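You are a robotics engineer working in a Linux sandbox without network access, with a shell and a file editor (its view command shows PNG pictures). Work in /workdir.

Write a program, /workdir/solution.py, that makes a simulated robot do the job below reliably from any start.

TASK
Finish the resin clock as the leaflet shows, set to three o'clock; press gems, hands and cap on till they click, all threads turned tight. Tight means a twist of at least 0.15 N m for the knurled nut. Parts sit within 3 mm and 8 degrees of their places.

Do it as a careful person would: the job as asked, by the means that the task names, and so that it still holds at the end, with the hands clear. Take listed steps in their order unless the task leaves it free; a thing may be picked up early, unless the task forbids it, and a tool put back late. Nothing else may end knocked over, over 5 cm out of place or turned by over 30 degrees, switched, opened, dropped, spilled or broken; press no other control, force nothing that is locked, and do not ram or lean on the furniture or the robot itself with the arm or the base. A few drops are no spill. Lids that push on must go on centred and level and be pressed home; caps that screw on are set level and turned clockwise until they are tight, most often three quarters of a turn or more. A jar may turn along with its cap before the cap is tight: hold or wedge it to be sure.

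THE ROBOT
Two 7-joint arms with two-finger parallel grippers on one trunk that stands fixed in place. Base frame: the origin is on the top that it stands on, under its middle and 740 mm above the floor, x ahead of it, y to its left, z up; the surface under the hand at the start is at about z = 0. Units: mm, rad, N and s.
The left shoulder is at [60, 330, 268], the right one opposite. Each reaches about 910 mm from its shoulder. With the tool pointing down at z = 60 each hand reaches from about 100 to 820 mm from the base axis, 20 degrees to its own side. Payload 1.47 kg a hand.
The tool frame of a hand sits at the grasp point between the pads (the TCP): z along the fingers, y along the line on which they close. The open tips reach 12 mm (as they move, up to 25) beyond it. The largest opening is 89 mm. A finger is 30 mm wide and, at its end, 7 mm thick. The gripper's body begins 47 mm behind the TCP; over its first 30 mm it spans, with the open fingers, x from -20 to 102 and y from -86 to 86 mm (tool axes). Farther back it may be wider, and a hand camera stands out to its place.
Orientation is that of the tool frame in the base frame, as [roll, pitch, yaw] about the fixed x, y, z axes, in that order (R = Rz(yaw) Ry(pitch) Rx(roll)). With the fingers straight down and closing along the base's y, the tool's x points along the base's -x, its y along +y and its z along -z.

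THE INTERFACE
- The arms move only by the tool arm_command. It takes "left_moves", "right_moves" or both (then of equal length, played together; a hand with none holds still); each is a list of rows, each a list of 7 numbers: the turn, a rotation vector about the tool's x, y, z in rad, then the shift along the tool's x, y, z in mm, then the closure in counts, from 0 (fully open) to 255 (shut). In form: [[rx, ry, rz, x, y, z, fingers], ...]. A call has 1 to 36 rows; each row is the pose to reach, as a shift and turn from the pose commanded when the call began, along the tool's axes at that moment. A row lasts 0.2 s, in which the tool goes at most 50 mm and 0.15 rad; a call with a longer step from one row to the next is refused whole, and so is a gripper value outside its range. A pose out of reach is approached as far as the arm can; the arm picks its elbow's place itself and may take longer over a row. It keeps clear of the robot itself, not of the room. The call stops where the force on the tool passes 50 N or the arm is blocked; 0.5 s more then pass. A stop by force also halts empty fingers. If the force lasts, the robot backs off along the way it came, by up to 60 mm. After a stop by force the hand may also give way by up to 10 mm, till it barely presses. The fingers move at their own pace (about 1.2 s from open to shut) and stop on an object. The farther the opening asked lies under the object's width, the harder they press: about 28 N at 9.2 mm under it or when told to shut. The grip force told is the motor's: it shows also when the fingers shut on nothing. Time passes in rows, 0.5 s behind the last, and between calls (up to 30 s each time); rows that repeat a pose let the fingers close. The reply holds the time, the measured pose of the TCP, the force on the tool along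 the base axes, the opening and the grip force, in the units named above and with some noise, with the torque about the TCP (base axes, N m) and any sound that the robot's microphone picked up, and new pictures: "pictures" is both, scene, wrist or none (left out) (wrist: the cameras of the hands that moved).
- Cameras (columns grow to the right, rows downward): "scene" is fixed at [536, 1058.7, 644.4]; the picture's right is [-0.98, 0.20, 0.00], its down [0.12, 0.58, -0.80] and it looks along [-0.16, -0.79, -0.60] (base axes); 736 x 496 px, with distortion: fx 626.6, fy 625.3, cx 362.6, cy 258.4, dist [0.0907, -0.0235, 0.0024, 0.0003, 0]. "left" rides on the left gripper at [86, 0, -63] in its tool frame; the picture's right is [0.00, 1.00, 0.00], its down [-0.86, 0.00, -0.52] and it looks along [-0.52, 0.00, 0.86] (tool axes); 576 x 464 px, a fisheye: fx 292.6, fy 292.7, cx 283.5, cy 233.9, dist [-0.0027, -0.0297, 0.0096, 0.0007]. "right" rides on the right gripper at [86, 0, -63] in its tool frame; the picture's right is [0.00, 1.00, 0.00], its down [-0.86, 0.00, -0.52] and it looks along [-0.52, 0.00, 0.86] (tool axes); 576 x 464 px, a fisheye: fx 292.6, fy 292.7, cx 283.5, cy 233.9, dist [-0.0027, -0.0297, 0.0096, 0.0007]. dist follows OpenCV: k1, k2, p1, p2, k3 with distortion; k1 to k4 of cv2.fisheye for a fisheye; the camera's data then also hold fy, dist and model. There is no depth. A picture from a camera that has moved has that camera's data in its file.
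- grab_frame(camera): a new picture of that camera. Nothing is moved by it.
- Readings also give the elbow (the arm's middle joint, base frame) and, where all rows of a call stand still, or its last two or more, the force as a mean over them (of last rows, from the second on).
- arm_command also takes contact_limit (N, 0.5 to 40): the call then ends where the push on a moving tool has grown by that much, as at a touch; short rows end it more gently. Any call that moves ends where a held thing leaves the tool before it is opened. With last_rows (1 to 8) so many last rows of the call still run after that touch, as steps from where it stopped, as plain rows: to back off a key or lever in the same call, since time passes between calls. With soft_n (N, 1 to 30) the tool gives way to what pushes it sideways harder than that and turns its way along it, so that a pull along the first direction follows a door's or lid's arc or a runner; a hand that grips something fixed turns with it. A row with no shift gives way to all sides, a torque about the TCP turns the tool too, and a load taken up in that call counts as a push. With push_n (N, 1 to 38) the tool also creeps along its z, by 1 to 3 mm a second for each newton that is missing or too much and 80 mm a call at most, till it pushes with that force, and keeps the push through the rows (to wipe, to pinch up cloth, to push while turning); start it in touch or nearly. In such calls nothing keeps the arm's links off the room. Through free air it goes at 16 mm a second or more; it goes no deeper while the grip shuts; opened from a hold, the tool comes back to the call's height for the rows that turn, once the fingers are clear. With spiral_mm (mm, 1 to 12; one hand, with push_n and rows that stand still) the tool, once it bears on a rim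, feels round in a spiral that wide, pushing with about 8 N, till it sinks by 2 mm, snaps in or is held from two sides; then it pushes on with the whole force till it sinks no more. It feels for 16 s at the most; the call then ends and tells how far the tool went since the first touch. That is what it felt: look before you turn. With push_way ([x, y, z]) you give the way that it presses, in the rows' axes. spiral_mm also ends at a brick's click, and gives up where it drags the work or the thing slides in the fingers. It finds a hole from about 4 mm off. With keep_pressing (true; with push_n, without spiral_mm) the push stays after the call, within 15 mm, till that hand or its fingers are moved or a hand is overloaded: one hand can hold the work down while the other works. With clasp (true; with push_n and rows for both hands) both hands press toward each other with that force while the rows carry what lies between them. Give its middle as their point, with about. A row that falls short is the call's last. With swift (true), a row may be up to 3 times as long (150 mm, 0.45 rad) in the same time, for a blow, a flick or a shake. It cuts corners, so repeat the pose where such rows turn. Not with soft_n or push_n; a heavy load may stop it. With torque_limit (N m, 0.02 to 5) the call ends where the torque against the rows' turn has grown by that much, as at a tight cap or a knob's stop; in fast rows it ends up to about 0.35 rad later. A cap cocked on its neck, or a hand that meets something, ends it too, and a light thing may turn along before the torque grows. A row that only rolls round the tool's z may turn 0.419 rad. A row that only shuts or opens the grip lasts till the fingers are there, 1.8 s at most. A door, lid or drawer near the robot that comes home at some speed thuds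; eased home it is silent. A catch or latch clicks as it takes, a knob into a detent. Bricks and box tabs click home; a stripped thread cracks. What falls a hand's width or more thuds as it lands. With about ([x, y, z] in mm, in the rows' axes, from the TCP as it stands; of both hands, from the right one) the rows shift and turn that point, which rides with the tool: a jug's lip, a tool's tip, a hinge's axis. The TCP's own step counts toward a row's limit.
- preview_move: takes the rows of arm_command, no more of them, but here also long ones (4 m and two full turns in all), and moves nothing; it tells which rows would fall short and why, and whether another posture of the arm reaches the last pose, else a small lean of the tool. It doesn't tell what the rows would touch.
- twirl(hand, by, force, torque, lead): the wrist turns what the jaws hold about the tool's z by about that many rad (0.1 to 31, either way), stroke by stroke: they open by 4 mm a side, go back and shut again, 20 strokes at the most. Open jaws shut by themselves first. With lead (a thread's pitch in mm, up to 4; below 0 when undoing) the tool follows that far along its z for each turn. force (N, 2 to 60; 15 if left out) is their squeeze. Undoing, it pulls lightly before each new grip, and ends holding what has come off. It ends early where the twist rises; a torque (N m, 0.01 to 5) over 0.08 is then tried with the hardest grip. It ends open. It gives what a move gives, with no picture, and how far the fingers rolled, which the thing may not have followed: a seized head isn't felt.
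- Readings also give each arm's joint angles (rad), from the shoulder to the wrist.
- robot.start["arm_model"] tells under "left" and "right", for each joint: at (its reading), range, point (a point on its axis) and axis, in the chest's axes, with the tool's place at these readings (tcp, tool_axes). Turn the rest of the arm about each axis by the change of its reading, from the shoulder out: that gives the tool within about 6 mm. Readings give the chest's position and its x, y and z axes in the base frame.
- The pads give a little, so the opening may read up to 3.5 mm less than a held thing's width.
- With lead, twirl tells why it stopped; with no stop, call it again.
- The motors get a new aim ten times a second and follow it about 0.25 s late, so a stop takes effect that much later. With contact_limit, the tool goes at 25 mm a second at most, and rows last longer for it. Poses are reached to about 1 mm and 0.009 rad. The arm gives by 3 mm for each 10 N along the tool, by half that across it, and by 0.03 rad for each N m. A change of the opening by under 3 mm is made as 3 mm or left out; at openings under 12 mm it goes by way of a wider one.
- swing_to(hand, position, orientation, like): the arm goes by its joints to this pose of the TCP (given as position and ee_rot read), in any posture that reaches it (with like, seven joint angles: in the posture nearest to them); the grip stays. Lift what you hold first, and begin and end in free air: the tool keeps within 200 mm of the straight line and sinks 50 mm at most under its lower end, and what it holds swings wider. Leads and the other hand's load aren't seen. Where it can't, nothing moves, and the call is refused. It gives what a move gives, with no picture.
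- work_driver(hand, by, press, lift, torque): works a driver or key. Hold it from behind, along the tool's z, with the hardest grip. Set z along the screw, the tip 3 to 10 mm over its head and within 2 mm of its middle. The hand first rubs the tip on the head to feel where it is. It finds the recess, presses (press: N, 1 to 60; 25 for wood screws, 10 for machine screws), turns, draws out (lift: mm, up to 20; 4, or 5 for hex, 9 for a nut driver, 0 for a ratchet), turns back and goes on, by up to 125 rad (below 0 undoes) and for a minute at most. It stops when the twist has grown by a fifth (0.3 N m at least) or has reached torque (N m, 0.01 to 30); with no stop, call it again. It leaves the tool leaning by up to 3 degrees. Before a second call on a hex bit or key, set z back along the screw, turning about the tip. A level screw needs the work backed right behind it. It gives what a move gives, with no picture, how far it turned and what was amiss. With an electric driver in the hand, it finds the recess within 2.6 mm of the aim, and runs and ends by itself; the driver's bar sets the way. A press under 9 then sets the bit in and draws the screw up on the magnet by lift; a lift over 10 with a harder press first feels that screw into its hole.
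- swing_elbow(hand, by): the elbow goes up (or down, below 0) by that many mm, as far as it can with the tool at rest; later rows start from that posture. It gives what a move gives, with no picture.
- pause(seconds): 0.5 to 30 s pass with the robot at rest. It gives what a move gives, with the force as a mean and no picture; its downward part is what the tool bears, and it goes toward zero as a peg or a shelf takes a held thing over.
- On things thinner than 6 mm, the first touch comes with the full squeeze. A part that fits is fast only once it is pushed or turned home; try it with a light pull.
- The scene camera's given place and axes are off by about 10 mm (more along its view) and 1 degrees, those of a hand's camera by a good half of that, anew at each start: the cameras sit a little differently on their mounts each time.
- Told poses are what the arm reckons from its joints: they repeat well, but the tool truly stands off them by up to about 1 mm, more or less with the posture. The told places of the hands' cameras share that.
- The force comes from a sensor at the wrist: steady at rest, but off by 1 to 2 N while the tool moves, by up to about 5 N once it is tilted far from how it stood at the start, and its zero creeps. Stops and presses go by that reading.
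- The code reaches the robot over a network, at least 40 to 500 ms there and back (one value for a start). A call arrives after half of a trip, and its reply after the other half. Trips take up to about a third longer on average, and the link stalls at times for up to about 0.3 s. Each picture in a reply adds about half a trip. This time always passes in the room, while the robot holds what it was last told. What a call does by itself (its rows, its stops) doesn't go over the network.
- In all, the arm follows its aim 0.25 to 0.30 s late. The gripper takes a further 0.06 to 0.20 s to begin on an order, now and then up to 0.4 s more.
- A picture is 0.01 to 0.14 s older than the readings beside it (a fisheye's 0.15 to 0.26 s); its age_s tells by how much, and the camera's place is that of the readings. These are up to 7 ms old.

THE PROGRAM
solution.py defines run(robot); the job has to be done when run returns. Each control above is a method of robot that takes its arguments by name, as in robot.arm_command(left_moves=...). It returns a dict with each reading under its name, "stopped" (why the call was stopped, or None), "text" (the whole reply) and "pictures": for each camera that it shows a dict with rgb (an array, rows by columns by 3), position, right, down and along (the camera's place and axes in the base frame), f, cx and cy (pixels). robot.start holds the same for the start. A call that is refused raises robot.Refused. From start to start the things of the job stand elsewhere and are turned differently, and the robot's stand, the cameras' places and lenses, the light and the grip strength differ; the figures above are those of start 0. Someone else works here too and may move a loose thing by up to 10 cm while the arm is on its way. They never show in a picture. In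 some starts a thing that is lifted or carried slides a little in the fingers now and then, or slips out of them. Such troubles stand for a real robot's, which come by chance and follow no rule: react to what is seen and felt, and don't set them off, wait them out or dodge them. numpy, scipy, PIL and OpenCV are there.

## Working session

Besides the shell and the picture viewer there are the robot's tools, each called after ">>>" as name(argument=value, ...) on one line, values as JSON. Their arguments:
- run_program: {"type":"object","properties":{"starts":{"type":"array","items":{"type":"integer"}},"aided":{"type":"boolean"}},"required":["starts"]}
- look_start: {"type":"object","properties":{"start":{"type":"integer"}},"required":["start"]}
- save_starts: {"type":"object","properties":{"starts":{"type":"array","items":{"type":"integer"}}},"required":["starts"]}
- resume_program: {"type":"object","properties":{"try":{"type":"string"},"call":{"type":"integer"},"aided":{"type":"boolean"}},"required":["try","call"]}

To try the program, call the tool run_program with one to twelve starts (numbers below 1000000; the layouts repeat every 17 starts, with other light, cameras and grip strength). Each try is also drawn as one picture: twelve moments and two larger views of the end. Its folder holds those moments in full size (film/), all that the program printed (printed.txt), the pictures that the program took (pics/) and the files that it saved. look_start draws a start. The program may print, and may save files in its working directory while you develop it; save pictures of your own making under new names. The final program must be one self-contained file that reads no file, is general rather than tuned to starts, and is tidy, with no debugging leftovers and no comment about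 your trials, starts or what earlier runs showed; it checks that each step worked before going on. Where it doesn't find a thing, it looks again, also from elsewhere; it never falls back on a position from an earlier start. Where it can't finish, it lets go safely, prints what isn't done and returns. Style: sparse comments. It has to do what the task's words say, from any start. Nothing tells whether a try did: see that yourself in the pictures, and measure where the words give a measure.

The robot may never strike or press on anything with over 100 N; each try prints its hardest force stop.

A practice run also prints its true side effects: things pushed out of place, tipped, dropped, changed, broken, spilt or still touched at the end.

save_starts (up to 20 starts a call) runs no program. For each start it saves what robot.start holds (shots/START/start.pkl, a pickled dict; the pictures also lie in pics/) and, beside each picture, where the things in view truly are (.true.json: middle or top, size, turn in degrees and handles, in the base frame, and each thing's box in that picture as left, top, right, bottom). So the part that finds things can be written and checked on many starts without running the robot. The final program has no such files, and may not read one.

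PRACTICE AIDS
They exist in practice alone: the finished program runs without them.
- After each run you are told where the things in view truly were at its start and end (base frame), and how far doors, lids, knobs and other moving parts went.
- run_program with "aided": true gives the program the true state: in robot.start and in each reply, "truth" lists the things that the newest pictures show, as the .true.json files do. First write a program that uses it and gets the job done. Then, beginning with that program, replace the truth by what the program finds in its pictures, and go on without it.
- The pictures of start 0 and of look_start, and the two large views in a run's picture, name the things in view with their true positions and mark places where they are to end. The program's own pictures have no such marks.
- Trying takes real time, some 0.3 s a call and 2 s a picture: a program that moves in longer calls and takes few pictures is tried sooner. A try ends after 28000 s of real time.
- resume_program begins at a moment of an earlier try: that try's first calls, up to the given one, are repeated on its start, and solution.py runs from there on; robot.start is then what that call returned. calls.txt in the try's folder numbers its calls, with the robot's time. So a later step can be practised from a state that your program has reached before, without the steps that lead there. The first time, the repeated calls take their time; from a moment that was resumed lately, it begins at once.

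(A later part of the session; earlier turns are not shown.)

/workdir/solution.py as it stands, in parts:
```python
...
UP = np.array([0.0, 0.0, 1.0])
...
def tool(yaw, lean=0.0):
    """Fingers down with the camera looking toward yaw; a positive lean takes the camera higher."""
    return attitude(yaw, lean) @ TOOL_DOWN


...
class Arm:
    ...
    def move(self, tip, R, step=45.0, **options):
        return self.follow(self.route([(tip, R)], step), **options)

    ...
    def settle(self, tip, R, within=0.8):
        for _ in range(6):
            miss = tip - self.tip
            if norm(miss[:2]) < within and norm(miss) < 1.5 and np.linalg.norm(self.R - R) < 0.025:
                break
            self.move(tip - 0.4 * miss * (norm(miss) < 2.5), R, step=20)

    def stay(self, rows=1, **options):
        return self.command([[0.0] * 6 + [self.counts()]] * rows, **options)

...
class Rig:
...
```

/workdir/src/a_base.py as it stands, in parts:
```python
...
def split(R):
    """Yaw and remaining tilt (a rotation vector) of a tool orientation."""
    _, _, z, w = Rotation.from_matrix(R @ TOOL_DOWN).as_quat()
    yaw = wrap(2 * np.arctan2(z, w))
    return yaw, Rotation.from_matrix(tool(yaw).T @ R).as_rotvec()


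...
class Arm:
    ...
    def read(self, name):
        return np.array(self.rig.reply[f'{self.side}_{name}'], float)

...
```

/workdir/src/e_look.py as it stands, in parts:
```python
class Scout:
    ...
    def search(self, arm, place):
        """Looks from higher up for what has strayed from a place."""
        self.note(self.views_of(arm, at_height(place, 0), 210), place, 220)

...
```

```bash
cd /workdir; cat exp_hands.py; cat debug_tail.py | head -120; cat src/f_hand.py
```

```text
def _until(job, step):
    for attempt in range(8):
        arm = job.fetch(step, job.candidate(step.kind, []), attempt)
        if arm: return arm
def _run(robot):
    job = Job(Rig(robot)); job.start(); rng = np.random.default_rng(int(robot.start['left_position'][0]))
    for k in range(8):
        step = STEPS[14 + k % 2]; L = step.kind.length
        _say('=== ROUND', k)
        arm = _until(job, step)
        if not arm: _S.setdefault('events', []).append('FAILED'); continue
        _S.setdefault('events', []).append(f'|{k}')
        if k >= 6: job.set_down(arm); continue
        if k in (0, 1, 4):
            job.set_down(arm); part = job.room.parts[-1]
            if part.kind is not step.kind: continue
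            part = job.examine(arm, part, job.look_closely(arm, part.middle))
            grip = job.choose(arm, [Grip(part, part.yaw + np.pi, 1.05, a) for a in (-11, -12)] + [Grip(part, part.yaw, -0.68, a) for a in (9, 10, 11)])
            if not grip or not job.take(arm, grip): _say('no flip grip'); continue
            R = tool(split(grip.R)[0], grip.lean - np.sign(grip.lean) * 1.85)
            job.go(arm, at_height(arm.tip, L + 12), R)
        else:
            yaw = split(arm.R)[0]
            places, _ = job.free_places(arm, step.kind)
            out = bearing(places[0] - arm.shoulder)
            R = tool(out + np.pi / 2) @ turn([1.0, 0, 0])
            if R[:, 2] @ heading(out) < 0: R = tool(out + np.pi / 2) @ turn([-1.0, 0, 0])
            job.go(arm, at_height(places[0], 60), R)
            arm.move(at_height(places[0], 38), R, step=3, contact_limit=4)
        arm.grip(45); arm.load = None
        arm.move(arm.tip - 40 * arm.R[:, 2], arm.R); arm.move(arm.tip + 40 * UP, arm.R)
        job.recover(arm)
        _say('   after', [(x['name'], x['centre'], x['yaw'], x['tilt']) for x in _S['truth'] if x['name'] == step.kind.name])
    job.withdraw()


# ---- development logging ----
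import time as _time, pickle as _pickle, functools as _ft, traceback as _tb
np.set_printoptions(suppress=True, precision=1, linewidth=200)
_log = open('log.txt', 'w', buffering=1); _S = {'n': 0, 'depth': 0, 't0': _time.time(), 'cases': [], 'truth': []}
def _say(*a): print('  ' * _S['depth'] + ' '.join(str(x) for x in a), file=_log)
def _d(x):
    if isinstance(x, Part): return f'<{x.kind.name} {x.middle} yaw {np.degrees(x.yaw) % 360:.0f} tilt {np.degrees(x.tilt):.0f}{'+-'[int(x.spin<0)]*bool(x.spin)} fl {x.floor:.0f} m {x.match:.2f} s {x.score:.0f} mg {x.margin:.0f}>'
    if isinstance(x, Grip): return f'<grip {x.part.kind.name} yaw {np.degrees(split(x.R)[0]) % 360:.0f} lean {x.lean:.2f} swing {x.swing:.2f} depth {x.depth:.1f} tip {x.tip} open {x.opening}>'
    if isinstance(x, Arm): return x.side[0]
    if isinstance(x, Step): return x.name
    if isinstance(x, np.ndarray): return str(x) if x.ndim == 1 else ''
    if isinstance(x, (list, tuple)): return ' '.join(_d(y) for y in x)
    return '' if isinstance(x, View) or hasattr(x, '__next__') else str(x)
def _wrap(cls, name):
    f = getattr(cls, name, None)
    if f is None: return
    @_ft.wraps(f)
    def g(self, *a, **k):
        _say(f'> {name} #{_S["n"]}', _d(a)); _S['depth'] += 1
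        try: r = f(self, *a, **k)
        finally: _S['depth'] -= 1
        if name == 'press': r = self.rig.clicked
        _say(f'< {name}', _d(r), f'[{_time.time() - _S["t0"]:.0f}s]')
        if name == 'survey':
            for p in self.room.parts: _say('   ', _d(p))
        if name in ('examine', 'inspect') and r is not None:
            t = [t for t in _S['truth'] if apart(t['centre'], r.middle) < (45 if r.kind.bladed else 15)]
            _say('   truth', [(x['name'], x['centre'], x['yaw'], x['tilt']) for x in t])
        if name in ('recover', 'set_down', 'search', 'align', 'topple', 'lay_flat', 'take_off', 'drag') or name in ('press', 'take', 'mount', 'insert', 'inspect') and not r or name == 'survey' and _S['n'] > 160:
            _S.setdefault('events', []).append(name + ('' if r is None else '+' if r else '-'))
        return r
    setattr(cls, name, g)
for _n in 'survey calibrate search examine choose take set_down recover fetch find_hole insert press tighten mount inspect align finish topple lay_flat upside_down take_off drag'.split(): _wrap(Job, _n)
_call = Rig.call
def _logged(self, name, **a):
    if _S['n'] > 2200 or _time.time() - _S['t0'] > 5000: raise RuntimeError('watchdog')
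    r = _call(self, name, **a); _S['n'] += 1
    if r.get('truth'): _S['truth'] = r['truth']
    for arm in self.arms:
        h = arm.side
        if h + '_moves' in a or a.get('hand') == h:
            o = {k: v for k, v in a.items() if k not in ('left_moves', 'right_moves', 'hand', 'push_way') and v != 'none'}
            extra = [l[:150] for l in r['text'].split('\n') if l.startswith(('heard', 'stopped')) or 'reach' in l or 'went since' in l or 'twist' in l or 'rolled' in l]
            extra = [l for l in extra if 'changed by as much' not in l] + ['TOUCH'] * any('changed by as much' in l for l in extra)
            _say(f". #{_S['n']} {r['t']:.0f}", h[0], name if name != 'arm_command' else '', o or '', arm.tip, 'F', arm.read('wrist_force'), 'g', arm.gap, *(['q', arm.read('joint angles')] if np.abs(arm.read('joint angles')[[2,4]]).max()>.7 else []), *(lambda e: [f'e{e:.0f}'] * int(e > 60))(norm(arm.read('elbow') - arm.elbow(arm.tip, arm.R))), *extra * (name != 'swing_elbow'))
    return r
Rig.call = _logged
_run = run
def run(robot):
    try: _run(robot)
    except Exception: print(_tb.format_exc()[-900:])
    print('events', ' '.join(_S.get('events', [])), f'calls {_S["n"]} {_time.time() - _S["t0"]:.0f}s')

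_path, _reaches, _insert = Room.path, Arm.reaches, Job.insert
def _p(self, *a, **k):
    r = _path(self, *a, **k)
    if r is None: _say('! no path', a[1])
    return r
def _r(self, poses):
    r = _reaches(self, poses)
    if not r: _say('! no reach', poses[-1][0], _S.get('why', ''))
    return r
Room.path, Arm.reaches = _p, _r
_touch = Job.touch
def _t(self, arm, tip, R, *a):
    if arm.load and _S['truth'] and arm.load is not _S.get('load'):
        _S['load'] = arm.load; arm.look(); m = arm.tip + arm.R @ arm.load.middle
        _say('! held', [(x['name'], arm.R.T @ (x['centre'] - m), x['yaw'], x['tilt']) for x in _S['truth'] if x['centre'][2] > m[2] - 9 and apart(x['centre'], m) < (45 if arm.load.kind.bladed else 12)])
    return _touch(self, arm, tip, R, *a)
Job.touch = _t
_swing = Arm.swing
def _u(self, q):
    _swing(self, q); _S.setdefault('events', []).append('swing' + '+-'[int(self.wound())]); _say('! swing', q[-1], self.wound())
Arm.swing = _u
_straighten = Job.straighten
def _st(self, arm):
    _straighten(self, arm)
    if arm.wound(): _S.setdefault('events', []).append('wound'); _say('! still wound')
Job.straighten = _st
_init = Rig.__init__
def _i(self, robot):
    _init(self, robot)
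    class R:
        def __getattr__(s, n): return getattr(robot, n)
        def preview_move(s, **k):
            r = robot.preview_move(**k); _S['why'] = r['text'].split('(row')[-1][:110]; return r
    self.robot = R()
Rig.__init__ = _i
_rinit = Room.__init__
def _ri(self, *a):
    _rinit(self, *a); _S['room'] = self
Room.__init__ = _ri
_logged0 = Rig.call
def _watch(self, name, **a):
    r = _logged0(self, name, **a)
    for arm in self.arms:
        if 'room' in _S and (arm.side + '_moves' in a or a.get('hand') == arm.side):
            room = float(_S['room'].fixtures(arm.read('elbow')[None] + 0.0)[0]) - 62; room = min(room, arm.read('elbow')[2] - 62)
            if room < 25: _say('! elbow room', round(room), arm.read('elbow')); _S.setdefault('events', []).append(f'elbow{room:.0f}')
            if arm.load and arm.tip[2] > 135 and _S.get('high') is not arm.load: _S['high'] = arm.load; _S.setdefault('events', []).append('HIGH')
    return r
Rig.call = _watch
_logged1 = Rig.call
def _moved(self, name, **a):
    r = _logged1(self, name, **a)
    for t in r.get('truth') or []:
        c = np.array(t['centre']); known = _S.setdefault('seen', [])
        if not any(n == t['name'] and norm(c - p) < 2.5 for n, p in known):
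            if _S['n'] > 75 and all(norm(c - arm.tip) > 45 for arm in self.arms) and c[2] < 30: _say('! new place', t['name'], c, t['tilt'])
            known.append((t['name'], c))
    return r
Rig.call = _moved


class Grip:
    """A way to take a part and the change of lean that sets it down as wanted."""

    def __init__(self, part, yaw, lean, across, swing=0.0):
        self.part, self.lean, self.swing = part, lean, swing
        self.R = tool(yaw, lean)
        rested = Part(part.kind, 0, 0, 0, part.tilt - abs(swing), 0)
        before, after = (height - across * np.sin(a) - 15 * abs(np.sin(a)) - 1.2
                         for height, a in ((part.middle[2] - part.floor, lean), (rested.middle[2], lean + swing)))
        self.depth = min(part.kind.depth + 5 * (not part.kind.bladed and part.propped), before / np.cos(lean))
        self.fall = max(self.depth * np.cos(lean + swing) - after, 0)
        self.tip = part.middle + self.R @ [-across, 0, self.depth]
        self.score = 5 * (self.depth - part.kind.depth) - 0.8 * abs(across)
        self.score -= self.fall * (8 if part.kind.height > 15 else 4)
        self.opening = part.kind.width + 10
        spare = before - self.depth * np.cos(lean)
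        self.seats = part.tilt == 0 and (lean == 0 or part.kind in GEMS.values() and spare > 3.3)


def plain_grips(part):
    """Grips that keep a part as it lies."""
    for angle, lean, across in itertools.product(around(24), (0, 0.2, -0.2, 0.4, -0.4), (0, 4, -4, 8, -8)):
        if part.kind is ROSETTE and part.tilt == 0:
            if abs(across) > 4 or abs(wrap(angle, np.pi / 4)) > 0.01:
                continue
            angle += np.pi / 8
        skew = abs(np.sin(angle)) * (part.kind.bladed or np.sin(part.tilt) > 0.01)
        grip = Grip(part, part.yaw + angle, lean, across)
        grip.score -= 40 * abs(lean) + 12 * (lean != 0) + 8 * (part.tilt == 0 and not grip.seats)
        grip.score -= 30 * skew + 12 * (part.kind.bladed and np.cos(angle) > 0)
        if not (part.kind.bladed and skew > 0.75):
            yield grip


def turning_grips(part):
    """Leaning grips with which a part can be set down upright, or at least on its side or its point."""
    if part.tilt < 1.65:
        change = part.tilt - RIGHTS_ITSELF * part.kind.squat
    else:
        change = 1.74 if part.kind.bladed else part.tilt - np.pi / 2
    yaws = part.yaw + around(16 if np.sin(part.tilt) < 0.01 else 1)
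    for yaw, way, across in itertools.product(yaws, (1, -1), range(-12, 13)):
        for steep in np.arange(0.3, 1.06, 0.125):
            lean = steep if way > 0 else steep - change
            if -0.7 < steep - change <= 0.2:
                grip = Grip(part, yaw + (way < 0) * np.pi, lean, across, -way * change)
                grip.score += 0.7 * abs(across)
                yield grip


class Handler(Scout):
    """Takes parts and sets them down."""

    def __init__(self, rig):
        super().__init__(rig)
        self.failures = []

    def failed_on(self, part):
        return [(arm, grip) for arm, grip in self.failures if apart(grip.tip, part.middle) < 25]

    def choose(self, arm, grips, variety=0):
        """The best of the grips that leaves room for the fingers and can be reached, or None."""
        grips = [grip for grip in grips if grip.depth > -1 and grip.fall < 9]
        if not grips:
            return None
        part, poses = grips[0].part, [(grip.tip, grip.R) for grip in grips]
        _, narrow, wide = np.minimum.accumulate([self.room.clearance(arm, poses, part.kind.width + play, part)[0]
                                                 for play in (0, 6, 12)])
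        arm.opening = part.kind.width + 12
        fingers, rest = np.maximum(wide, narrow - 1.5), self.room.access(arm, poses, arm.opening, part)
        scores = np.minimum(fingers, 4) * 5 + np.minimum(rest, 20) + [grip.score for grip in grips]
        for grip in (grip for by, grip in self.failed_on(part) if by is arm):
            scores -= [35 * (norm(R[:, 2] - grip.R[:, 2]) < 0.1) * (1 + (R[:, 0] @ grip.R[:, 0] > 0.9)) for _, R in poses]
        scores = np.where((fingers > -3) & (rest > 3), scores + variety * self.rig.chance.random(len(grips)), -np.inf)
        for i in self.room.ranked(arm, poses, scores, part, hovering(poses)):
            grips[i].opening = part.kind.width + (12 if wide[i] > min(2, narrow[i] - 1.5) else 6)
            return grips[i]
        return None

    def touch(self, arm, tip, R, force=4.0):
        """Creeps toward a pose till something is felt; returns the way left."""
        arm.move(tip, R, step=1.5, contact_limit=force)
        return float(norm(arm.tip - tip))

    def take(self, arm, grip):
        """Grips a part and lifts it; tells whether the hand holds it."""
        part, R = grip.part, grip.R
        arm.opening = grip.opening
        if not self.go(arm, grip.tip - HOVER * R[:, 2], R, part):
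            self.failures.append((arm, grip))
            return False
        patch = Patch(*self.room.without_neighbours([arm.look()], part), part.middle, part.kind)
        seen = polish(part.shifted(0, 0, 0), [patch], (1.5, 0.7, 0.3))
        if patch.match(seen) < 0.2 or apart(seen.middle, part.middle) > 4:
            self.failures.append((arm, grip))
            return False
        shift = (seen.middle - part.middle) * 0.6
        tip = grip.tip + shift
        if arm.move(tip - 16 * R[:, 2], R, step=10, contact_limit=8):
            arm.settle(tip - 16 * R[:, 2], R)
            if self.touch(arm, tip, R, 5) < 3:
                arm.settle(tip, R)
                arm.seize(grip, part.middle + shift)
                self.room.parts.remove(part)
                if 6 < arm.gap < part.kind.width + (6 if part.tilt else 2):
                    arm.move(arm.tip + 25 * UP, R, step=8)
                    return arm.holds()
        self.failures.append((arm, grip))
        self.let_go(arm, grip.opening)
        self.search(arm, part.middle)
        return False

    def let_go(self, arm, opening):
        arm.grip(opening)
        arm.load = None
        arm.move(arm.tip - 30 * arm.R[:, 2], arm.R, step=8)

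    def free_places(self, arm, kind):
        """Places on the bare table with room around them, and how handy each is."""
        main = self.arms[0]
        points = plane(self.room.dial.centre, 560, 35.0, 10).reshape(-1, 3)
        room = self.room.distance(arm, points) - kind.length
        merit = np.minimum(room, 130) / 6 - sum(np.abs(apart(points, a.shoulder) - 490) for a in {arm, main}) / 12
        merit -= sum(np.maximum(330 - apart(points, shoulder), 0) for shoulder in SHOULDER.values()) / 8
        merit -= np.maximum(arm.shoulder[0] - points[:, 0], 0) / 7 + apart(points, arm.tip) / 50
        merit = np.where((room > 25) & self.room.on_table(points, 110) & (self.room.floor(points) == 0), merit, -np.inf)
        best = np.argsort(-merit)[:60]
        return points[best], merit[best]

    def placings(self, arm, swing, handy):
        """How the load could lie after a change of lean, with poses and scores; if handy, the next grip counts too."""
        load, main = arm.load, self.arms[0]
        grip, kind, tilt = load.grip, load.kind, load.grip.part.tilt - abs(swing)
        parts, poses, scores = [], [], []
        for (place, merit), yaw in itertools.product(zip(*self.free_places(arm, kind)), around(12)):
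            R = tool(yaw, grip.lean + swing)
            axes = R @ load.turn
            facing = axes[:, 2] if np.sin(tilt) > 0.01 else axes[:, 0] * np.cos(tilt)
            parts.append(Part(kind, *place[:2], bearing(facing), tilt, 0))
            poses.append((parts[-1].middle + grip.fall * bool(swing) * UP - R @ load.middle, R))
            scores.append(merit - self.rig.chance.random())
        opening = kind.width + 14
        room = np.minimum(self.room.clearance(arm, poses, opening)[0], self.room.access(arm, poses, opening))
        if handy and (tilt > RIGHTS_ITSELF + 0.01 or kind.bladed):
            flat = kind.bladed and tilt < np.pi / 2
            nexts = [(part.lowered(0.0).middle + 25 * UP, tool(part.yaw + np.pi)) if flat else
                     (part.middle + 25 * UP, tool(part.yaw, 1.05)) for part in parts]
            room = np.minimum(room, self.room.access(main, nexts, kind.width + 12) - 15)
            scores = np.array(scores) - [main.strain(tip, R) + 4 * abs(main.twist(tip, split(R)[0])) for tip, R in nexts]
        return parts, poses, np.where(room > 0, scores + np.minimum(room, 20), -np.inf)

    def set_down(self, arm):
        """Sets the load down in the open, where there's room turned as planned and handy for the next grip."""
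        kind, planned = arm.load.kind, arm.load.grip.swing
        for swing, handy in ((planned, True), (planned, True), (planned, False), (0.0, False)):
            parts, poses, scores = self.placings(arm, swing, handy)
            entries = [(tip + 20 * UP, R) for tip, R in poses]
            for i in self.room.ranked(arm, poses, scores, None, entries):
                tip, R = poses[i]
                if self.go(arm, *entries[i]) and arm.holds():
                    arm.settle(tip + 6 * UP, R)
                    arm.move(tip - 4 * UP, R, step=0.7, contact_limit=2.5)
                    self.room.parts.append(self.lay_flat(arm, parts[i]) if kind.bladed and swing else parts[i])
                    self.room.parts[-1].match = 1.0
                    return self.let_go(arm, kind.width + 14)
                if not arm.holds():
                    return self.recover(arm)
                self.straighten(arm)
            self.straighten(arm)
        raise Trouble(f'no place to set the {kind.name} down')

    def lay_flat(self, arm, part):
        """Lowers the hub of a hand that stands on its point, so that it pivots in the fingers."""
        yaw, lean = split(arm.R)[0], arm.load.grip.lean + arm.load.grip.swing
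        arc = [(part.lowered(s * part.tilt), tool(yaw, s * lean)) for s in np.linspace(0.95, 0.05, 19)]
        arm.follow([(low.middle - R @ arm.load.middle, R) for low, R in arc], contact_limit=20)
        return part.lowered(0.0)

    def topple(self, arm, part, variety):
        """Tips a hand that stands on its edge over with the fingertips, top side up if there's room."""
        ways = [heading(part.yaw + angle) for angle in (0, 0, np.pi, np.pi)]
        poses = [(part.middle + 18 * way + 5 * UP, tool(part.yaw + side * np.pi / 2))
                 for way, side in zip(ways, (1, -1, 1, -1))]
        arm.opening = SHUT
        room = np.minimum(self.room.clearance(arm, poses, SHUT, part)[0], self.room.access(arm, poses, SHUT, part))
        scores = np.minimum(room, 10) - [0, 0, 12, 12] + 4 * variety * self.rig.chance.random(4)
        i = self.go_best(arm, hovering(poses), np.where(room > 0, scores, -np.inf))
        if i is not None:
            tip, R = poses[i]
            if self.touch(arm, tip, R) < 3:
                self.touch(arm, tip - 17 * ways[i], R)
            arm.move(arm.tip + 30 * UP, R)
        return i is not None

    def drag(self, arm, part, variety):
        """Draws a part to where there's more room for a grip, with the fingertips pressed lightly on it."""
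        if part.floor in (IN_DIAL, IN_HOLDER):
            return False
        spheres, ways = part.spheres(), np.array([30 * heading(angle) for angle in around(16)])
        track = spheres[:, :3] + np.linspace(0, 1, 5)[:, None, None, None] * ways[:, None]
        room = self.room.distance(arm, track, part) - spheres[:, 3]
        merit = np.minimum(room[-1, :, 0], 25) + 3 * np.minimum(room - np.minimum(room[0], 0), 0).min((0, 2))
        merit -= 15 * (self.room.floor(track[-1, :, 0]) != part.floor) + 99 * ~self.room.on_table(track[-1, :, 0], 20)
        top = part.middle + min(part.kind.middle, 8) * UP
        poses = [(top, tool(yaw)) for _ in ways for yaw in around(12)]
        ends = [(top + way, tool(yaw)) for way in ways for yaw in around(12)]
        arm.opening = SHUT
        fingers, rest = np.minimum(self.room.clearance(arm, poses, SHUT, part), self.room.clearance(arm, ends, SHUT, part))
        rest = np.minimum(rest, self.room.access(arm, poses, SHUT, part))
        scores = merit.repeat(12) + 3 * np.minimum(fingers, 3) + variety * self.rig.chance.random(len(poses))
        i = self.go_best(arm, hovering(poses), np.where((fingers > -2) & (rest > 3), scores, -np.inf))
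        if i is None:
            return False
        R = poses[i][1]
        arm.move(top + 16 * UP, R, step=10, contact_limit=4)
        arm.settle(at_height(top, arm.tip[2]), R)
        self.touch(arm, at_height(top, part.floor + 3), R)
        arm.move(arm.tip + ends[i][0] - top, R, step=2, push_n=4)
        arm.move(arm.tip + 30 * UP, R, step=8)
        self.search(arm, part.middle)
        return True

    def recover(self, arm):
        """Looks for a part that has left the fingers."""
        arm.load = None
        self.search(arm, arm.tip)
```

```bash
cd /workdir; cat > pr.py <<'E'
import re,glob,sys
for f in sorted(glob.glob('runs/*/log.txt')):
    r=int(f.split('/')[1][:3])
    if r<int(sys.argv[2]): continue
    L=open(f).read().split('\n')
    for i,l in enumerate(L):
        if re.search(r'> press #\d+ . '+sys.argv[1],l):
            out=[]
            for m in L[i+1:i+40]:
                if '< press' in m: break
                g=re.search(r"\. #\d+ \d+ . +(\{[^}]*\})? *\[([^]]*)\] F \[([^]]*)\] g ([\d.]+)(.*)",m)
                if g and (g[1] and ('push_n' in g[1] or 'contact' in g[1])):
                    p=[float(x) for x in g[2].split()];F=[float(x) for x in g[3].split()]
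                    n=re.search(r'\d+',g[1])[0]
                    s=re.search(r'limit at (\d+)',g[5])
                    out.append(f"{n}:z{p[2]:.1f} s{(F[0]**2+F[1]**2)**.5:.0f} f{F[2]:.0f} g{g[4]}"+(' SNAP' if 'snap' in g[5] else '')+(' !!'+s[1] if s else ''))
            print(f.split('/')[1].replace('_start','/'),' | '.join(out))
E
python3 pr.py 'hour hand' 50 | cut -c1-170; grep -n "HOUR_HAND =\|MINUTE_HAND =" -A2 src/c_parts.py
```

```text
056/355 4:z61.3 s0 f1 g9.9 | 14:z60.9 s5 f14 g10.2 | 22:z59.8 s3 f20 g9.9 SNAP
056/400 4:z61.4 s0 f1 g9.9 | 14:z61.1 s4 f12 g9.9 | 22:z59.9 s8 f20 g6.8 SNAP
056/49 4:z61.0 s1 f0 g9.9 | 14:z60.7 s6 f14 g10.9 | 22:z60.7 s9 f21 g11.2 | 30:z59.7 s13 f30 g11.6 SNAP
056/495 4:z61.1 s1 f1 g10.0 | 14:z60.6 s3 f14 g10.5 | 22:z59.6 s9 f22 g5.2 SNAP
056/504 4:z61.3 s0 f0 g9.9 | 14:z59.7 s1 f9 g9.9 SNAP
056/508 4:z61.7 s1 f1 g9.9 | 14:z60.1 s5 f15 g10.8 SNAP
056/511 4:z61.3 s1 f2 g10.0 | 14:z59.8 s4 f14 g10.4 SNAP
056/516 4:z61.2 s1 f1 g9.9 | 14:z60.0 s4 f14 g10.8 SNAP
056/66 4:z60.9 s2 f2 g10.0 | 14:z60.6 s4 f13 g10.4 | 22:z59.9 s9 f23 g5.6 SNAP
057/556 4:z61.4 s1 f0 g9.9 | 14:z60.1 s7 f14 g4.4 SNAP
057/63 4:z61.2 s2 f1 g9.9 | 14:z60.8 s6 f13 g10.4 | 22:z59.8 s8 f20 g7.3 SNAP
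057/64 4:z61.3 s0 f1 g10.0 | 14:z60.7 s5 f14 g10.4 | 22:z59.9 s6 f19 g10.4 SNAP
057/67 4:z61.4 s0 f0 g9.9 | 14:z60.1 s2 f10 g9.9 SNAP
057/68 4:z61.0 s1 f0 g9.9 | 14:z59.5 s3 f12 g9.9 SNAP
057/71 4:z61.3 s0 f1 g9.9 | 14:z59.7 s2 f11 g9.9 SNAP
057/73 4:z61.2 s0 f0 g10.1 | 14:z60.9 s5 f13 g10.4 | 22:z59.6 s9 f22 g10.8 SNAP
057/75 4:z61.1 s0 f-1 g10.1 | 14:z60.7 s5 f12 g10.4 | 22:z59.4 s10 f23 g11.2 SNAP
057/76 4:z61.4 s0 f1 g10.0 | 14:z59.8 s4 f13 g10.4 SNAP
058/49 4:z61.0 s1 f0 g9.5 | 14:z60.7 s7 f12 g10.5 | 22:z60.5 s11 f22 g7.1 | 30:z59.7 s15 f30 g7.1 SNAP
058/600 4:z62.0 s2 f2 g10.0 | 14:z60.5 s2 f8 g10.0 SNAP
058/601 4:z61.5 s0 f1 g10.0 | 14:z61.3 s3 f13 g7.6 | 22:z60.3 s4 f22 g9.6 SNAP
058/602 4:z61.2 s0 f0 g9.9 | 14:z60.0 s3 f12 g9.3 SNAP
058/603 4:z61.5 s0 f-0 g10.0 | 14:z59.7 s3 f13 g10.0 SNAP
058/604 4:z61.7 s1 f1 g10.0 | 14:z60.3 s2 f10 g9.6 SNAP
058/605 4:z61.5 s1 f1 g9.6 | 14:z61.1 s5 f14 g10.3 | 22:z60.7 s0 f0 g10.0 SNAP !!50
058/606 4:z61.6 s0 f1 g9.7 | 14:z59.9 s5 f13 g10.4 SNAP
058/64 4:z61.4 s0 f1 g10.0 | 14:z61.0 s5 f14 g10.4 | 22:z60.0 s5 f21 g10.7 SNAP
058/65 4:z61.9 s0 f2 g8.8 | 14:z60.4 s6 f14 g9.6 SNAP
061/1100 4:z61.3 s0 f1 g10.1 | 14:z61.0 s4 f12 g10.1 | 22:z59.6 s5 f19 g9.7 SNAP
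061/1101 4:z61.2 s1 f0 g9.9 | 14:z59.8 s3 f10 g9.9 SNAP
061/1102 4:z61.0 s1 f0 g10.6 | 14:z59.8 s1 f8 g9.6 SNAP
061/1104 4:z61.3 s0 f1 g10.0 | 14:z61.0 s3 f12 g10.4 | 22:z59.9 s8 f23 g11.2 SNAP
061/1105 4:z61.4 s0 f2 g10.0 | 14:z60.0 s1 f10 g10.4 SNAP
061/1106 4:z61.0 s0 f0 g9.9 | 14:z60.1 s3 f12 g9.9 SNAP
061/1107 4:z61.8 s2 f1 g9.9 | 14:z60.1 s0 f12 g9.9 SNAP
061/1108 4:z60.4 s1 f1 g10.0 | 14:z59.5 s0 f9 g9.7 SNAP
061/1109 4:z61.1 s2 f2 g10.0 | 14:z60.6 s5 f14 g10.3 | 22:z59.7 s8 f20 g5.2 SNAP
061/1110 4:z61.7 s0 f1 g9.9 | 14:z60.9 s5 f12 g10.4 | 22:z60.0 s5 f19 g9.9 SNAP
063/1103 4:z61.5 s0 f2 g9.9 | 14:z61.2 s5 f14 g10.5 | 22:z60.1 s2 f5 g9.9 SNAP !!80
063/1111 4:z61.2 s1 f-0 g9.9 | 14:z58.7 s0 f8 g9.9 SNAP
063/1112 4:z61.4 s2 f-0 g10.0 | 14:z59.7 s3 f11 g5.3 SNAP
063/1113 4:z61.4 s1 f-0 g10.0 | 14:z61.2 s5 f12 g10.4 | 22:z60.0 s9 f22 g11.2 SNAP
063/1114 4:z61.5 s1 f1 g9.9 | 14:z61.2 s5 f14 g10.4 | 22:z60.0 s9 f23 g11.2 SNAP
063/1115 4:z61.4 s0 f1 g10.1 | 14:z59.6 s5 f12 g4.0 SNAP
063/1116 4:z61.5 s0 f2 g9.9 | 14:z59.4 s1 f7 g9.9 SNAP
063/1117 4:z61.6 s0 f1 g10.1 | 14:z60.4 s4 f12 g10.5 SNAP
063/1118 4:z61.1 s2 f1 g9.9 | 14:z60.8 s3 f14 g10.9 | 22:z59.9 s5 f19 g7.7 SNAP
063/1119 4:z61.3 s0 f1 g10.5 | 14:z59.9 s2 f10 g10.1 SNAP
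063/1120 4:z61.1 s0 f1 g9.9 | 14:z60.7 s5 f14 g10.7 | 22:z60.0 s4 f21 g10.4 SNAP
063/1121 4:z61.8 s1 f0 g9.9 | 14:z61.4 s5 f12 g10.6 | 22:z59.8 s5 f18 g15.5 SNAP
80:HOUR_HAND = hand('hour hand', 171, (6, 3.4), (40, 7.3), (56, 0))
81:MINUTE_HAND = hand('minute hand', 174, (6, 3.4), (57.5, 5), (80, 0))
82-CAP = Kind('cap', 'brass', [lathe((7, 0), (7, 9.5), (5, 12), (1, 13))], 14, 6, 3.5, (0, 90, 132, 170), squat=True)
83-KINDS = [*GEMS.values(), ROSETTE, NUT, HOUR_HAND, MINUTE_HAND, CAP]
```

```bash
cd /workdir; python3 pr.py 'minute hand' 57 | cut -c1-150 | head -45; python3 pr.py 'cap' 61 | cut -c1-190 | head -24; sed -n 55,83p src/c_parts.py; sed -n 1,5p runs/063_start1103/calls.txt; grep -n "push_n" runs/063_start1103/calls.txt | tail -8 | cut -c1-200
```

```text
057/556 4:z70.9 s0 f-0 g7.9 | 14:z70.6 s7 f15 g8.4 | 22:z70.4 s9 f21 g8.4 | 30:z69.4 s14 f29 g8.8 SNAP
057/63 4:z70.6 s1 f1 g8.1 | 14:z70.2 s5 f15 g8.1 | 22:z69.3 s9 f22 g8.1 SNAP
057/64 4:z70.9 s1 f1 g8.1 | 14:z70.3 s5 f14 g8.5 | 22:z70.1 s9 f23 g9.2 | 30:z69.2 s13 f30 g9.6 SNAP
057/65 4:z71.3 s0 f2 g8.0 | 14:z71.0 s6 f13 g8.0 | 22:z69.8 s11 f23 g8.4 SNAP
057/67 4:z70.8 s0 f0 g8.1 | 14:z70.5 s5 f12 g8.1 | 22:z70.4 s9 f20 g8.1 | 30:z69.2 s15 f31 g8.7 SNAP
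057/68 4:z70.6 s1 f0 g8.4 | 14:z70.2 s7 f14 g8.8 | 22:z68.9 s11 f23 g8.8 SNAP
057/71 4:z70.7 s1 f0 g8.0 | 14:z70.5 s4 f14 g8.0 | 22:z70.4 s8 f21 g8.3 | 30:z69.1 s12 f29 g8.8 SNAP
057/73 4:z70.4 s1 f1 g8.0 | 14:z70.3 s5 f12 g8.0 | 22:z70.1 s10 f22 g8.7 | 30:z69.9 s14 f30 g9.1 | 38:z69.3 s17 f37 g9.7 SNAP
057/75 4:z70.3 s0 f-0 g7.9 | 14:z70.1 s4 f13 g7.9 | 22:z68.8 s9 f23 g8.3 SNAP
057/76 4:z70.9 s0 f0 g8.1 | 14:z69.4 s5 f14 g8.1 SNAP
058/49 4:z70.6 s1 f0 g8.2 | 14:z70.2 s6 f12 g8.5 | 22:z70.2 s10 f20 g9.2 | 30:z69.1 s16 f31 g6.5 SNAP
058/600 4:z71.5 s2 f2 g8.0 | 14:z71.1 s6 f14 g8.4 | 22:z71.0 s8 f22 g8.4 | 30:z70.7 s11 f29 g8.8 | 38:z69.9 s16 f37 g9.2 SNAP
058/601 4:z70.9 s0 f0 g8.0 | 14:z70.5 s6 f14 g8.0 | 22:z69.4 s9 f22 g8.0 SNAP
058/602 4:z70.6 s0 f0 g8.1 | 14:z70.2 s5 f13 g8.1 | 22:z69.3 s10 f22 g8.4 SNAP
058/603 4:z70.7 s0 f-0 g8.1 | 14:z69.4 s6 f13 g8.1 SNAP
058/604 4:z71.3 s0 f1 g8.9 | 14:z71.0 s4 f12 g8.9 | 22:z69.6 s8 f20 g6.3 SNAP
058/605 4:z71.0 s1 f1 g8.4 | 14:z70.6 s5 f13 g8.4 | 22:z69.3 s11 f23 g9.2 SNAP
058/606 4:z70.9 s1 f0 g8.0 | 14:z70.6 s3 f12 g8.4 | 22:z70.4 s8 f21 g8.4 | 30:z69.3 s12 f30 g8.8 SNAP
058/64 4:z70.5 s1 f1 g8.1 | 14:z70.4 s5 f14 g8.5 | 22:z70.2 s8 f21 g8.9 | 30:z69.0 s12 f29 g9.6 SNAP
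058/65 4:z71.2 s0 f2 g8.0 | 14:z70.9 s5 f12 g8.0 | 22:z70.0 s10 f22 g8.0 SNAP
061/1100 4:z70.7 s0 f1 g9.7 | 14:z70.4 s3 f13 g3.2 | 22:z70.3 s7 f21 g3.2 | 30:z70.1 s11 f30 g3.2 | 38:z69.0 s15 f38 g3.6 SNAP
061/1101 4:z70.7 s1 f0 g8.1 | 14:z70.2 s7 f14 g8.5 | 22:z69.2 s11 f21 g8.7 SNAP
061/1102 4:z70.4 s0 f0 g7.9 | 14:z69.2 s4 f14 g7.9 SNAP
061/1104 4:z70.7 s0 f1 g8.0 | 14:z70.4 s6 f14 g8.0 | 22:z69.5 s10 f21 g8.3 SNAP
061/1105 4:z70.9 s0 f2 g8.8 | 14:z70.6 s6 f14 g9.2 | 22:z69.5 s7 f21 g6.4 SNAP
061/1106 4:z70.5 s0 f1 g8.1 | 14:z70.2 s6 f14 g8.1 | 22:z69.5 s10 f22 g8.7 SNAP
061/1107 4:z71.0 s2 f1 g8.0 | 14:z70.8 s3 f13 g8.0 | 22:z70.6 s7 f21 g8.0 | 30:z69.6 s12 f30 g8.3 SNAP
061/1108 4:z70.1 s1 f1 g9.7 | 14:z68.3 s1 f9 g8.1 SNAP
061/1109 4:z70.4 s2 f1 g7.9 | 14:z70.2 s4 f14 g7.9 | 22:z69.1 s10 f21 g8.4 SNAP
061/1110 4:z70.9 s0 f1 g8.0 | 14:z70.3 s5 f13 g8.0 | 22:z69.4 s9 f22 g8.4 SNAP
063/1103 4:z70.6 s0 f2 g8.1 | 14:z70.1 s5 f15 g8.4 | 22:z69.5 s8 f22 g8.7 SNAP
063/1111 4:z70.8 s1 f-0 g8.0 | 14:z70.4 s5 f12 g8.3 | 22:z69.4 s10 f21 g8.8 SNAP
063/1112 4:z70.5 s2 f0 g8.0 | 14:z70.1 s6 f14 g8.3 | 22:z69.4 s10 f21 g8.3 SNAP
063/1113 4:z70.8 s1 f-0 g8.0 | 14:z69.4 s8 f14 g8.0 SNAP
063/1114 4:z71.1 s1 f1 g8.8 | 14:z70.8 s5 f14 g9.1 | 22:z69.4 s8 f20 g4.5 SNAP
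063/1115 4:z70.6 s1 f1 g8.4 | 14:z70.3 s5 f13 g8.4 | 22:z70.1 s8 f22 g9.1 | 30:z69.2 s11 f30 g9.1 SNAP
063/1116 4:z71.2 s0 f2 g8.1 | 14:z69.8 s4 f13 g8.4 SNAP
063/1117 4:z71.1 s0 f0 g8.2 | 14:z70.7 s5 f14 g8.2 | 22:z70.6 s7 f20 g8.6 | 30:z69.5 s12 f29 g9.0 SNAP
063/1118 4:z70.6 s2 f1 g9.6 | 14:z69.2 s3 f13 g3.5 SNAP
063/1119 4:z70.8 s0 f1 g8.0 | 14:z70.6 s5 f13 g8.0 | 22:z70.5 s9 f21 g8.0 | 30:z69.5 s14 f31 g8.4 SNAP
063/1120 4:z70.5 s0 f1 g8.1 | 14:z70.4 s5 f13 g8.4 | 22:z69.3 s8 f21 g8.7 SNAP
063/1121 4:z71.2 s1 f0 g7.9 | 14:z70.9 s7 f13 g7.9 | 22:z70.7 s10 f22 g7.9 | 30:z69.8 s15 f30 g8.9 SNAP
061/1100 4:z83.2 s0 f1 g0.0 | 14:z82.9 s5 f14 g0.0 | 22:z82.3 s7 f22 g0.0 | 30:z82.1 s11 f31 g0.0 | 38:z81.6 s17 f38 g0.0 SNAP
061/1101 4:z83.3 s1 f0 g0.0 | 14:z82.8 s6 f13 g0.0 | 22:z81.8 s11 f23 g0.0 | 30:z81.9 s14 f30 g0.0 SNAP
061/1102 4:z83.6 s0 f1 g0.0 | 14:z83.2 s5 f15 g0.0 | 22:z81.3 s8 f20 g0.0 SNAP
061/1104 4:z83.6 s0 f1 g0.0 | 14:z82.2 s6 f15 g0.0 SNAP
061/1105 4:z83.9 s0 f2 g0.0 | 14:z83.5 s4 f14 g0.0 | 22:z82.8 s7 f22 g0.0 | 30:z82.7 s10 f29 g0.0 | 38:z82.2 s16 f38 g0.0
061/1106 4:z83.7 s0 f1 g0.0 | 14:z82.8 s4 f14 g0.0 | 22:z81.6 s8 f22 g0.0 SNAP
061/1107 4:z83.8 s2 f2 g0.0 | 14:z82.7 s4 f13 g0.0 SNAP
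061/1108 4:z82.6 s1 f1 g0.0 | 14:z82.2 s4 f14 g0.0 | 22:z81.3 s8 f21 g0.0 SNAP
061/1109 4:z83.3 s3 f1 g0.0 | 14:z82.1 s6 f14 g0.0 SNAP
061/1110 4:z83.6 s1 f1 g0.0 | 14:z83.3 s6 f14 g0.0 | 22:z82.7 s8 f22 g0.0 | 30:z82.0 s13 f30 g0.0 SNAP
063/1103 4:z83.6 s0 f1 g0.0 | 14:z83.2 s4 f13 g0.0 | 22:z82.5 s8 f22 g0.0 SNAP
063/1111 4:z83.7 s0 f0 g0.0 | 14:z83.3 s5 f14 g0.0 | 22:z82.2 s8 f22 g0.0 SNAP
063/1112 4:z83.5 s1 f1 g0.0 | 14:z83.2 s4 f14 g0.0 | 22:z81.8 s4 f18 g0.0 SNAP
063/1113 4:z83.8 s1 f-0 g0.0 | 14:z82.2 s6 f13 g0.0 SNAP
063/1114 4:z83.5 s1 f1 g0.0 | 14:z83.4 s5 f14 g0.0 | 22:z82.5 s8 f22 g0.0 SNAP
063/1116 4:z84.1 s1 f2 g0.0 | 14:z83.7 s5 f13 g0.0 | 22:z82.8 s10 f22 g0.0 SNAP
063/1117 4:z84.1 s0 f0 g0.0 | 14:z83.8 s5 f13 g0.0 | 22:z83.2 s8 f21 g0.0 | 30:z82.4 s11 f29 g0.0 SNAP
063/1118 4:z83.5 s2 f1 g0.0 | 14:z82.0 s3 f14 g0.0 SNAP
063/1120 4:z83.7 s0 f1 g0.0 | 14:z83.4 s6 f13 g0.0 | 22:z82.6 s10 f24 g0.0 | 30:z82.6 s12 f29 g0.0 | 38:z82.5 s17 f38 g0.0
063/1120 4:z83.5 s0 f1 g0.0 | 14:z83.3 s5 f14 g0.0 | 22:z82.6 s8 f22 g0.0 | 30:z82.5 s11 f30 g0.0 | 38:z81.6 s15 f38 g0.0 SNAP
063/1121 4:z84.0 s1 f0 g0.0 | 14:z83.5 s7 f14 g0.0 | 22:z83.2 s9 f20 g0.0 | 30:z82.6 s14 f29 g0.0 | 38:z82.6 s18 f37 g0.0 SNAP
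        self.vertices = np.vstack(pieces)
        self.height, self.length = self.vertices[:, 2].max(), self.vertices[:, 0].max()
        along = np.arange(14, self.length, 10) if self.bladed else ()
        self.spheres = np.array([(0, 0, middle, width / 2 + 1), *((x, 0, 0, 6) for x in along)], float)

    def facings(self, tilt):
        """The yaws to try at a tilt."""
        return self.yaws if self.bladed or np.sin(tilt) < 0.01 else around(8)


def gem(colour, r, tilts):
    pieces = [lathe((r, 8), (r, 17), (r * 0.55, 21)), lathe((2.7, 0), (3.5, 1), (3.5, 8), sides=8)]
    return Kind(f'{colour} gem', colour, pieces, 2 * r, 12.5, 2.0, tilts)


def hand(name, overturned, *outline):
    pieces, props = [lathe((8, 0), (8, 9)), slab(1.5, *outline)], (-40, -20, 18, 152, 195, 220)
    return Kind(name, 'black', pieces, 16, 4.5, 2.0, (0, overturned), props, around(36), outline)


GEMS = {'black': gem('black', 11, (0, 45, 90, 141, 180)),
        **{colour: gem(colour, 9, (0, 53, 90, 135, 180)) for colour in ('red', 'orange', 'purple', 'green')}}
PETALS = [slab(8, (0, 0), (16, 6.6), (21.5, 2), (22.5, 0)) @ turn(UP * angle) for angle in around(8)]
ROSETTE = Kind('rosette', 'pink', PETALS, 43, 4, 2.5, props=(18, 35, 55, 80), yaws=around(32)[:4])
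NUT = Kind('nut', 'brass', [lathe((12, 0), (12, 9), sides=16)], 24, 4.5, 1.2, (0, 90), (35, 60), squat=True)
HOUR_HAND = hand('hour hand', 171, (6, 3.4), (40, 7.3), (56, 0))
MINUTE_HAND = hand('minute hand', 174, (6, 3.4), (57.5, 5), (80, 0))
CAP = Kind('cap', 'brass', [lathe((7, 0), (7, 9.5), (5, 12), (1, 13))], 14, 6, 3.5, (0, 90, 132, 170), squat=True)
KINDS = [*GEMS.values(), ROSETTE, NUT, HOUR_HAND, MINUTE_HAND, CAP]
1 1.6 s arm_command
2 2.7 s arm_command
3 2.9 s preview_move
4 6.1 s arm_command
5 9.2 s arm_command
```

```bash
cd /workdir; awk '$2>1424 && $2<1445' runs/063_start1103/calls.txt; cat exp_tip.py | head -30; cat build.py; ls runs/063_start1103 | head -20
```

```text
743 1425.6 s arm_command
744 1426.9 s arm_command
745 1428.4 s arm_command
746 1428.6 s preview_move
747 1429.9 s arm_command
748 1430.8 s arm_command
749 1431.2 s preview_move
750 1432.9 s arm_command
751 1436.9 s arm_command
752 1438.6 s arm_command
753 1440.3 s arm_command
754 1441.6 s arm_command
755 1442.9 s arm_command
756 1444.4 s arm_command
757 1444.6 s preview_move

def _until(job, step):
    tried = []; job.failures.clear()
    for attempt in range(8):
        part = job.candidate(step.kind, tried); tried.append(part.middle)
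        arm = job.fetch(step, part, attempt)
        if arm:
            _S['tally'].append(f'{attempt + 1}'); return arm
    _S['tally'].append('FAIL')
def _run(robot):
    job = Job(Rig(robot)); job.start(); rng = np.random.default_rng(int(robot.start['pictures']['left']['rgb'].sum())); _S['tally'] = []
    step = STEPS[int(rng.choice([0, 4, 6]))]; room = job.room
    try:
        for k in range(7):
            _say('=== ROUND', step.name, k)
            arm = _until(job, step)
            if not arm or k == 6: break
            for _ in range(60):
                p = room.dial.point(rng.uniform(-400, 400), rng.uniform(-280, 80), 60)
                R = tool(bearing(p - arm.shoulder) + np.pi + rng.uniform(-2, 2), rng.uniform(-.45, .45))
                if 260 < apart(p, arm.shoulder) < 620 and np.min(room.clearance(arm, [(p, R)], 55)) > 25 and job.go(arm, p, R): break
            arm.grip(step.kind.width + 14); arm.load = None; job.recover(arm)
            near = [q for q in room.parts if q.kind is step.kind]
            if near:
                best = min(near, key=lambda q: apart(q.middle, p))
                for q in near: q.match = 2.0 if q is best else min(q.match, 0.3)
            _S['tally'].append('|')
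        if arm: job.mount(arm, step)
    finally: print('TALLY', step.name, *_S['tally'])
    job.withdraw()
import sys, glob
def source(parts=None):
    return ''.join(open(f).read() for f in sorted(glob.glob('/workdir/src/[a-h]_*.py')) if parts is None or f.split('/')[-1][0] in parts)
if __name__ == '__main__':
    text = source() + (open('/workdir/debug_tail.py').read() if 'debug' in sys.argv else '')
    compile(text, 'solution', 'exec')
    open('/workdir/solution.py', 'w').write(text)
calls.txt
film
film.png
log.txt
pics
printed.txt
solution.py
```

```bash
cd /workdir; cat > exp_press.py <<'E'

def run(robot):
    rig = Rig(robot); arm = rig.arms[0]; arm.opening = 10
    np.set_printoptions(suppress=True, precision=1, linewidth=200)
    def show(tag): print(tag, round(rig.reply['t'], 1), arm.tip, arm.read('wrist_force'), 'g', arm.gap, arm.read('grip_force'), 'SNAP' * ('snap' in rig.reply['text']), re.findall(r'limit at \d+', rig.reply['text']))
    R = tool(split(arm.R)[0]); top = np.array([347.4, 120.6, 60.0])
    show('start')
    arm.move(top - 3 * UP, R, step=1.5, contact_limit=4.0); show('touch')
    for f in (14, 22):
        arm.stay(5, push_n=f); show(f)
    print(rig.reply['text'][-900:])
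    for name in 'AAABBBCCC':
        arm.opening = 30; arm.move(top + 8 * UP, R, step=4); arm.opening = 10; arm.stay(); arm.settle(top + 6 * UP, R, 0.6)
        out = [arm.gap]
        arm.move(top - 3 * UP, R, step=1.5, contact_limit=4.0); out.append(arm.gap)
        for f in (14, 22, 30, 38):
            for _ in range(2):
                if name == 'B': arm.opening = arm.gap
                if name == 'C': arm.opening = arm.gap + 0.8
                arm.stay(2, push_n=f); out.append(arm.gap)
                if rig.reply['stopped']: out.append(re.findall(r'limit at \d+', rig.reply['text']))
        print(name, out, arm.tip)
    arm.opening = 30; arm.move(top + 30 * UP, R, step=4)
    for ask in (10, 10, 10.5, 10.5, 11, 11, 11.5, 11.5, 12, 12, 10, 10, 10, 9.5, 9.5, 9, 9, 9, 8.5, 8.5, 8, 8, 7, 7, 7):
        arm.opening = ask; arm.stay(); print((ask, arm.gap), end=' ')
E
python3 build.py; cat exp_press.py >> solution.py
```

```text
(no output)
```

>>> resume_program(try="063_start1103", call=750, aided=true)

```text
start 1103: the program ran to its end; ended at 1659 s after 159 calls; force stops 1, the hardest at 50 N; side effects: clock dial is still touched; picture: runs/064_start1103/film.png
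truly, at the start (base frame, mm): pink rosette middle [140.0, -152.0, 4.0], turned -44.0 degrees; red gem middle [516.0, 78.0, 11.0], turned 143.0 degrees; red gem middle [676.0, 274.0, 11.0], turned 92.0 degrees; black gem middle [360.0, 335.0, 11.0], turned 16.0 degrees; orange gem middle [542.0, 187.0, 11.0], turned -165.0 degrees; orange gem middle [196.0, 250.0, 11.0], turned 54.0 degrees; black gem middle [595.0, 195.0, 11.0], turned -51.0 degrees; green gem middle [292.0, 361.0, 11.0], turned -42.0 degrees; green gem middle [758.0, 330.0, 11.0], turned 175.0 degrees; black gem middle [720.0, 223.0, 11.0], turned 1.0 degrees; purple gem middle [613.0, 428.0, 11.0], turned -1.0 degrees; purple gem middle [643.0, 318.0, 11.0], turned 6.0 degrees; black gem middle [242.0, 403.0, 11.0], turned 136.0 degrees; knurled nut middle [239.0, -89.0, 5.0], turned 97.0 degrees; hour hand middle [173.0, -69.0, 5.0], turned -101.0 degrees; minute hand middle [92.0, 100.0, 5.0], turned 5.0 degrees
truly, at the end (base frame, mm): pink rosette middle [346.0, 121.0, 49.0], turned 1.0 degrees; red gem middle [324.0, 29.0, 57.0], turned -21.0 degrees; red gem middle [373.0, 30.0, 53.0], turned -162.0 degrees; black gem middle [415.0, 55.0, 47.0], turned 108.0 degrees; orange gem middle [255.0, 144.0, 53.0], turned -74.0 degrees; orange gem middle [256.0, 95.0, 57.0], turned 37.0 degrees; black gem middle [278.0, 187.0, 48.0], turned 80.0 degrees; green gem middle [370.0, 213.0, 39.0], turned 80.0 degrees; green gem middle [321.0, 212.0, 42.0], turned 161.0 degrees; black gem middle [281.0, 53.0, 58.0], turned 107.0 degrees; purple gem middle [439.0, 97.0, 42.0], turned 61.0 degrees; purple gem middle [438.0, 146.0, 38.0], turned 21.0 degrees; black gem middle [412.0, 189.0, 37.0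], turned 107.0 degrees; knurled nut middle [347.0, 122.0, 57.0], turned -117.0 degrees; hour hand middle [332.0, 105.0, 71.0], turned -133.0 degrees; minute hand middle [92.0, 100.0, 5.0], turned 5.0 degrees
start 1432.9 [347.7 120.3  81.9] [-0.1  0.4  0.5] g 9.9 0.1  []
touch 1437.0 [348.  120.1  61.4] [ 0.1 -0.2  1.9] g 9.9 0.1  []
14 1438.7 [348.3 119.8  61.1] [-3.5  2.1 14.1] g 10.5 1.3  []
22 1440.9 [349.  119.3  60. ] [-5.2  4.1 19.7] g 6.8 10.5 SNAP []
t: 1440.9
left_position: [349.1, 119.4, 85.0]
left_ee_rot: [-3.14, -0.005, -2.354]
left_wrist_force: [-5.2, 4.1, 19.7]
left_mean force: [-4.51, 2.68, 18.89]
left_wrist_torque: [0.09, 0.15, -0.04]
left_finger_gap: 6.8
left_grip_force: 10.5
left_joint angles: [0.496, -0.113, 0.133, 2.634, 0.037, 0.62, -1.754]
left_elbow: [73.0, 315.0, 565.2]
right_position: [336.2, -280.8, 314.5]
right_ee_rot: [-3.14, 0.0, 0.18]
right_wrist_force: [0.0, 0.2, 0.3]
right_mean force: [-0.14, -0.06, 0.35]
right_wrist_torque: [-0.05, -0.01, 0.01]
right_finger_gap: 88.7
right_grip_force: 0.0
right_joint angles: [0.017, -0.691, 0.112, 2.384, 0.073, 1.447, -0.086]
right_elbow: [-87.0, -327.1, 526.9]
left joints allow a turn about the tool's z of: [1.222, -4.887]
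chest position: [-0.0, -0.1, 268.1]
chest axes: [[1.0, 0.0, 0.0002], [0.0, 1.0, 0.0001], [-0.0002, -0.0001, 1.0]]
heard: snap
A [9.9, 9.9, 10.8, 10.8, 11.2, 11.2, 11.5, 11.5, 12.4, 12.4] [349.6 118.9  59.8]
A [9.3, 9.3, 9.6, 9.6, 10.5, 10.5, 10.8, 10.5, 5.9, ['limit at 50'], 10.8] [350.8 118.5  59.9]
A [16.1, 16.1, 16.1, 16.1, 16.1, 16.1, 16.1, 16.1, 16.1, 16.1] [348.5 120.6  49.2]
B [16.1, 16.1, 16.4, 25.7, 26.7, 27.6, 31.6, 38.1, 46.8, 57.4] [347.2 121.7  33. ]
B [16.1, 16.1, 16.4, 16.4, 16.1, 17.7, [], 20.1, 22.3, 25.1, 27.9] [352.6 115.8  48.7]
B [16.1, 16.1, 16.4, 26.4, 28.5, 29.1, 31.9, 38.4, 52.1, 65.7] [347.4 120.9  28. ]
C [16.1, 16.1, 20.5, 23.2, 29.1, 32.5, 35.3, 33.5, 34.7, 36.9] [350.9 117.5  50.7]
C [22.3, 22.3, 23.2, 23.9, 28.5, 32.9, 34.1, 34.1, 34.1, 39.1] [351.  117.9  49.9]
C [22.3, 22.3, 22.9, 23.2, 23.9, 23.9, 24.8, 24.8, 25.7, 27.9] [350.5 118.1  56.1]
(10, 10.5) (10, 10.5) (10.5, 10.5) (10.5, 10.5) (11, 10.5) (11, 10.5) (11.5, 11.2) (11.5, 11.2) (12, 11.2) (12, 11.2) (10, 10.5) (10, 10.5) (10, 10.5) (9.5, 10.5) (9.5, 10.5) (9, 10.5) (9, 10.5) (9, 10.5) (8.5, 8.7) (8.5, 8.7) (8, 8.7) (8, 8.7) (7, 8.7) (7, 8.7) (7, 8.7)
```

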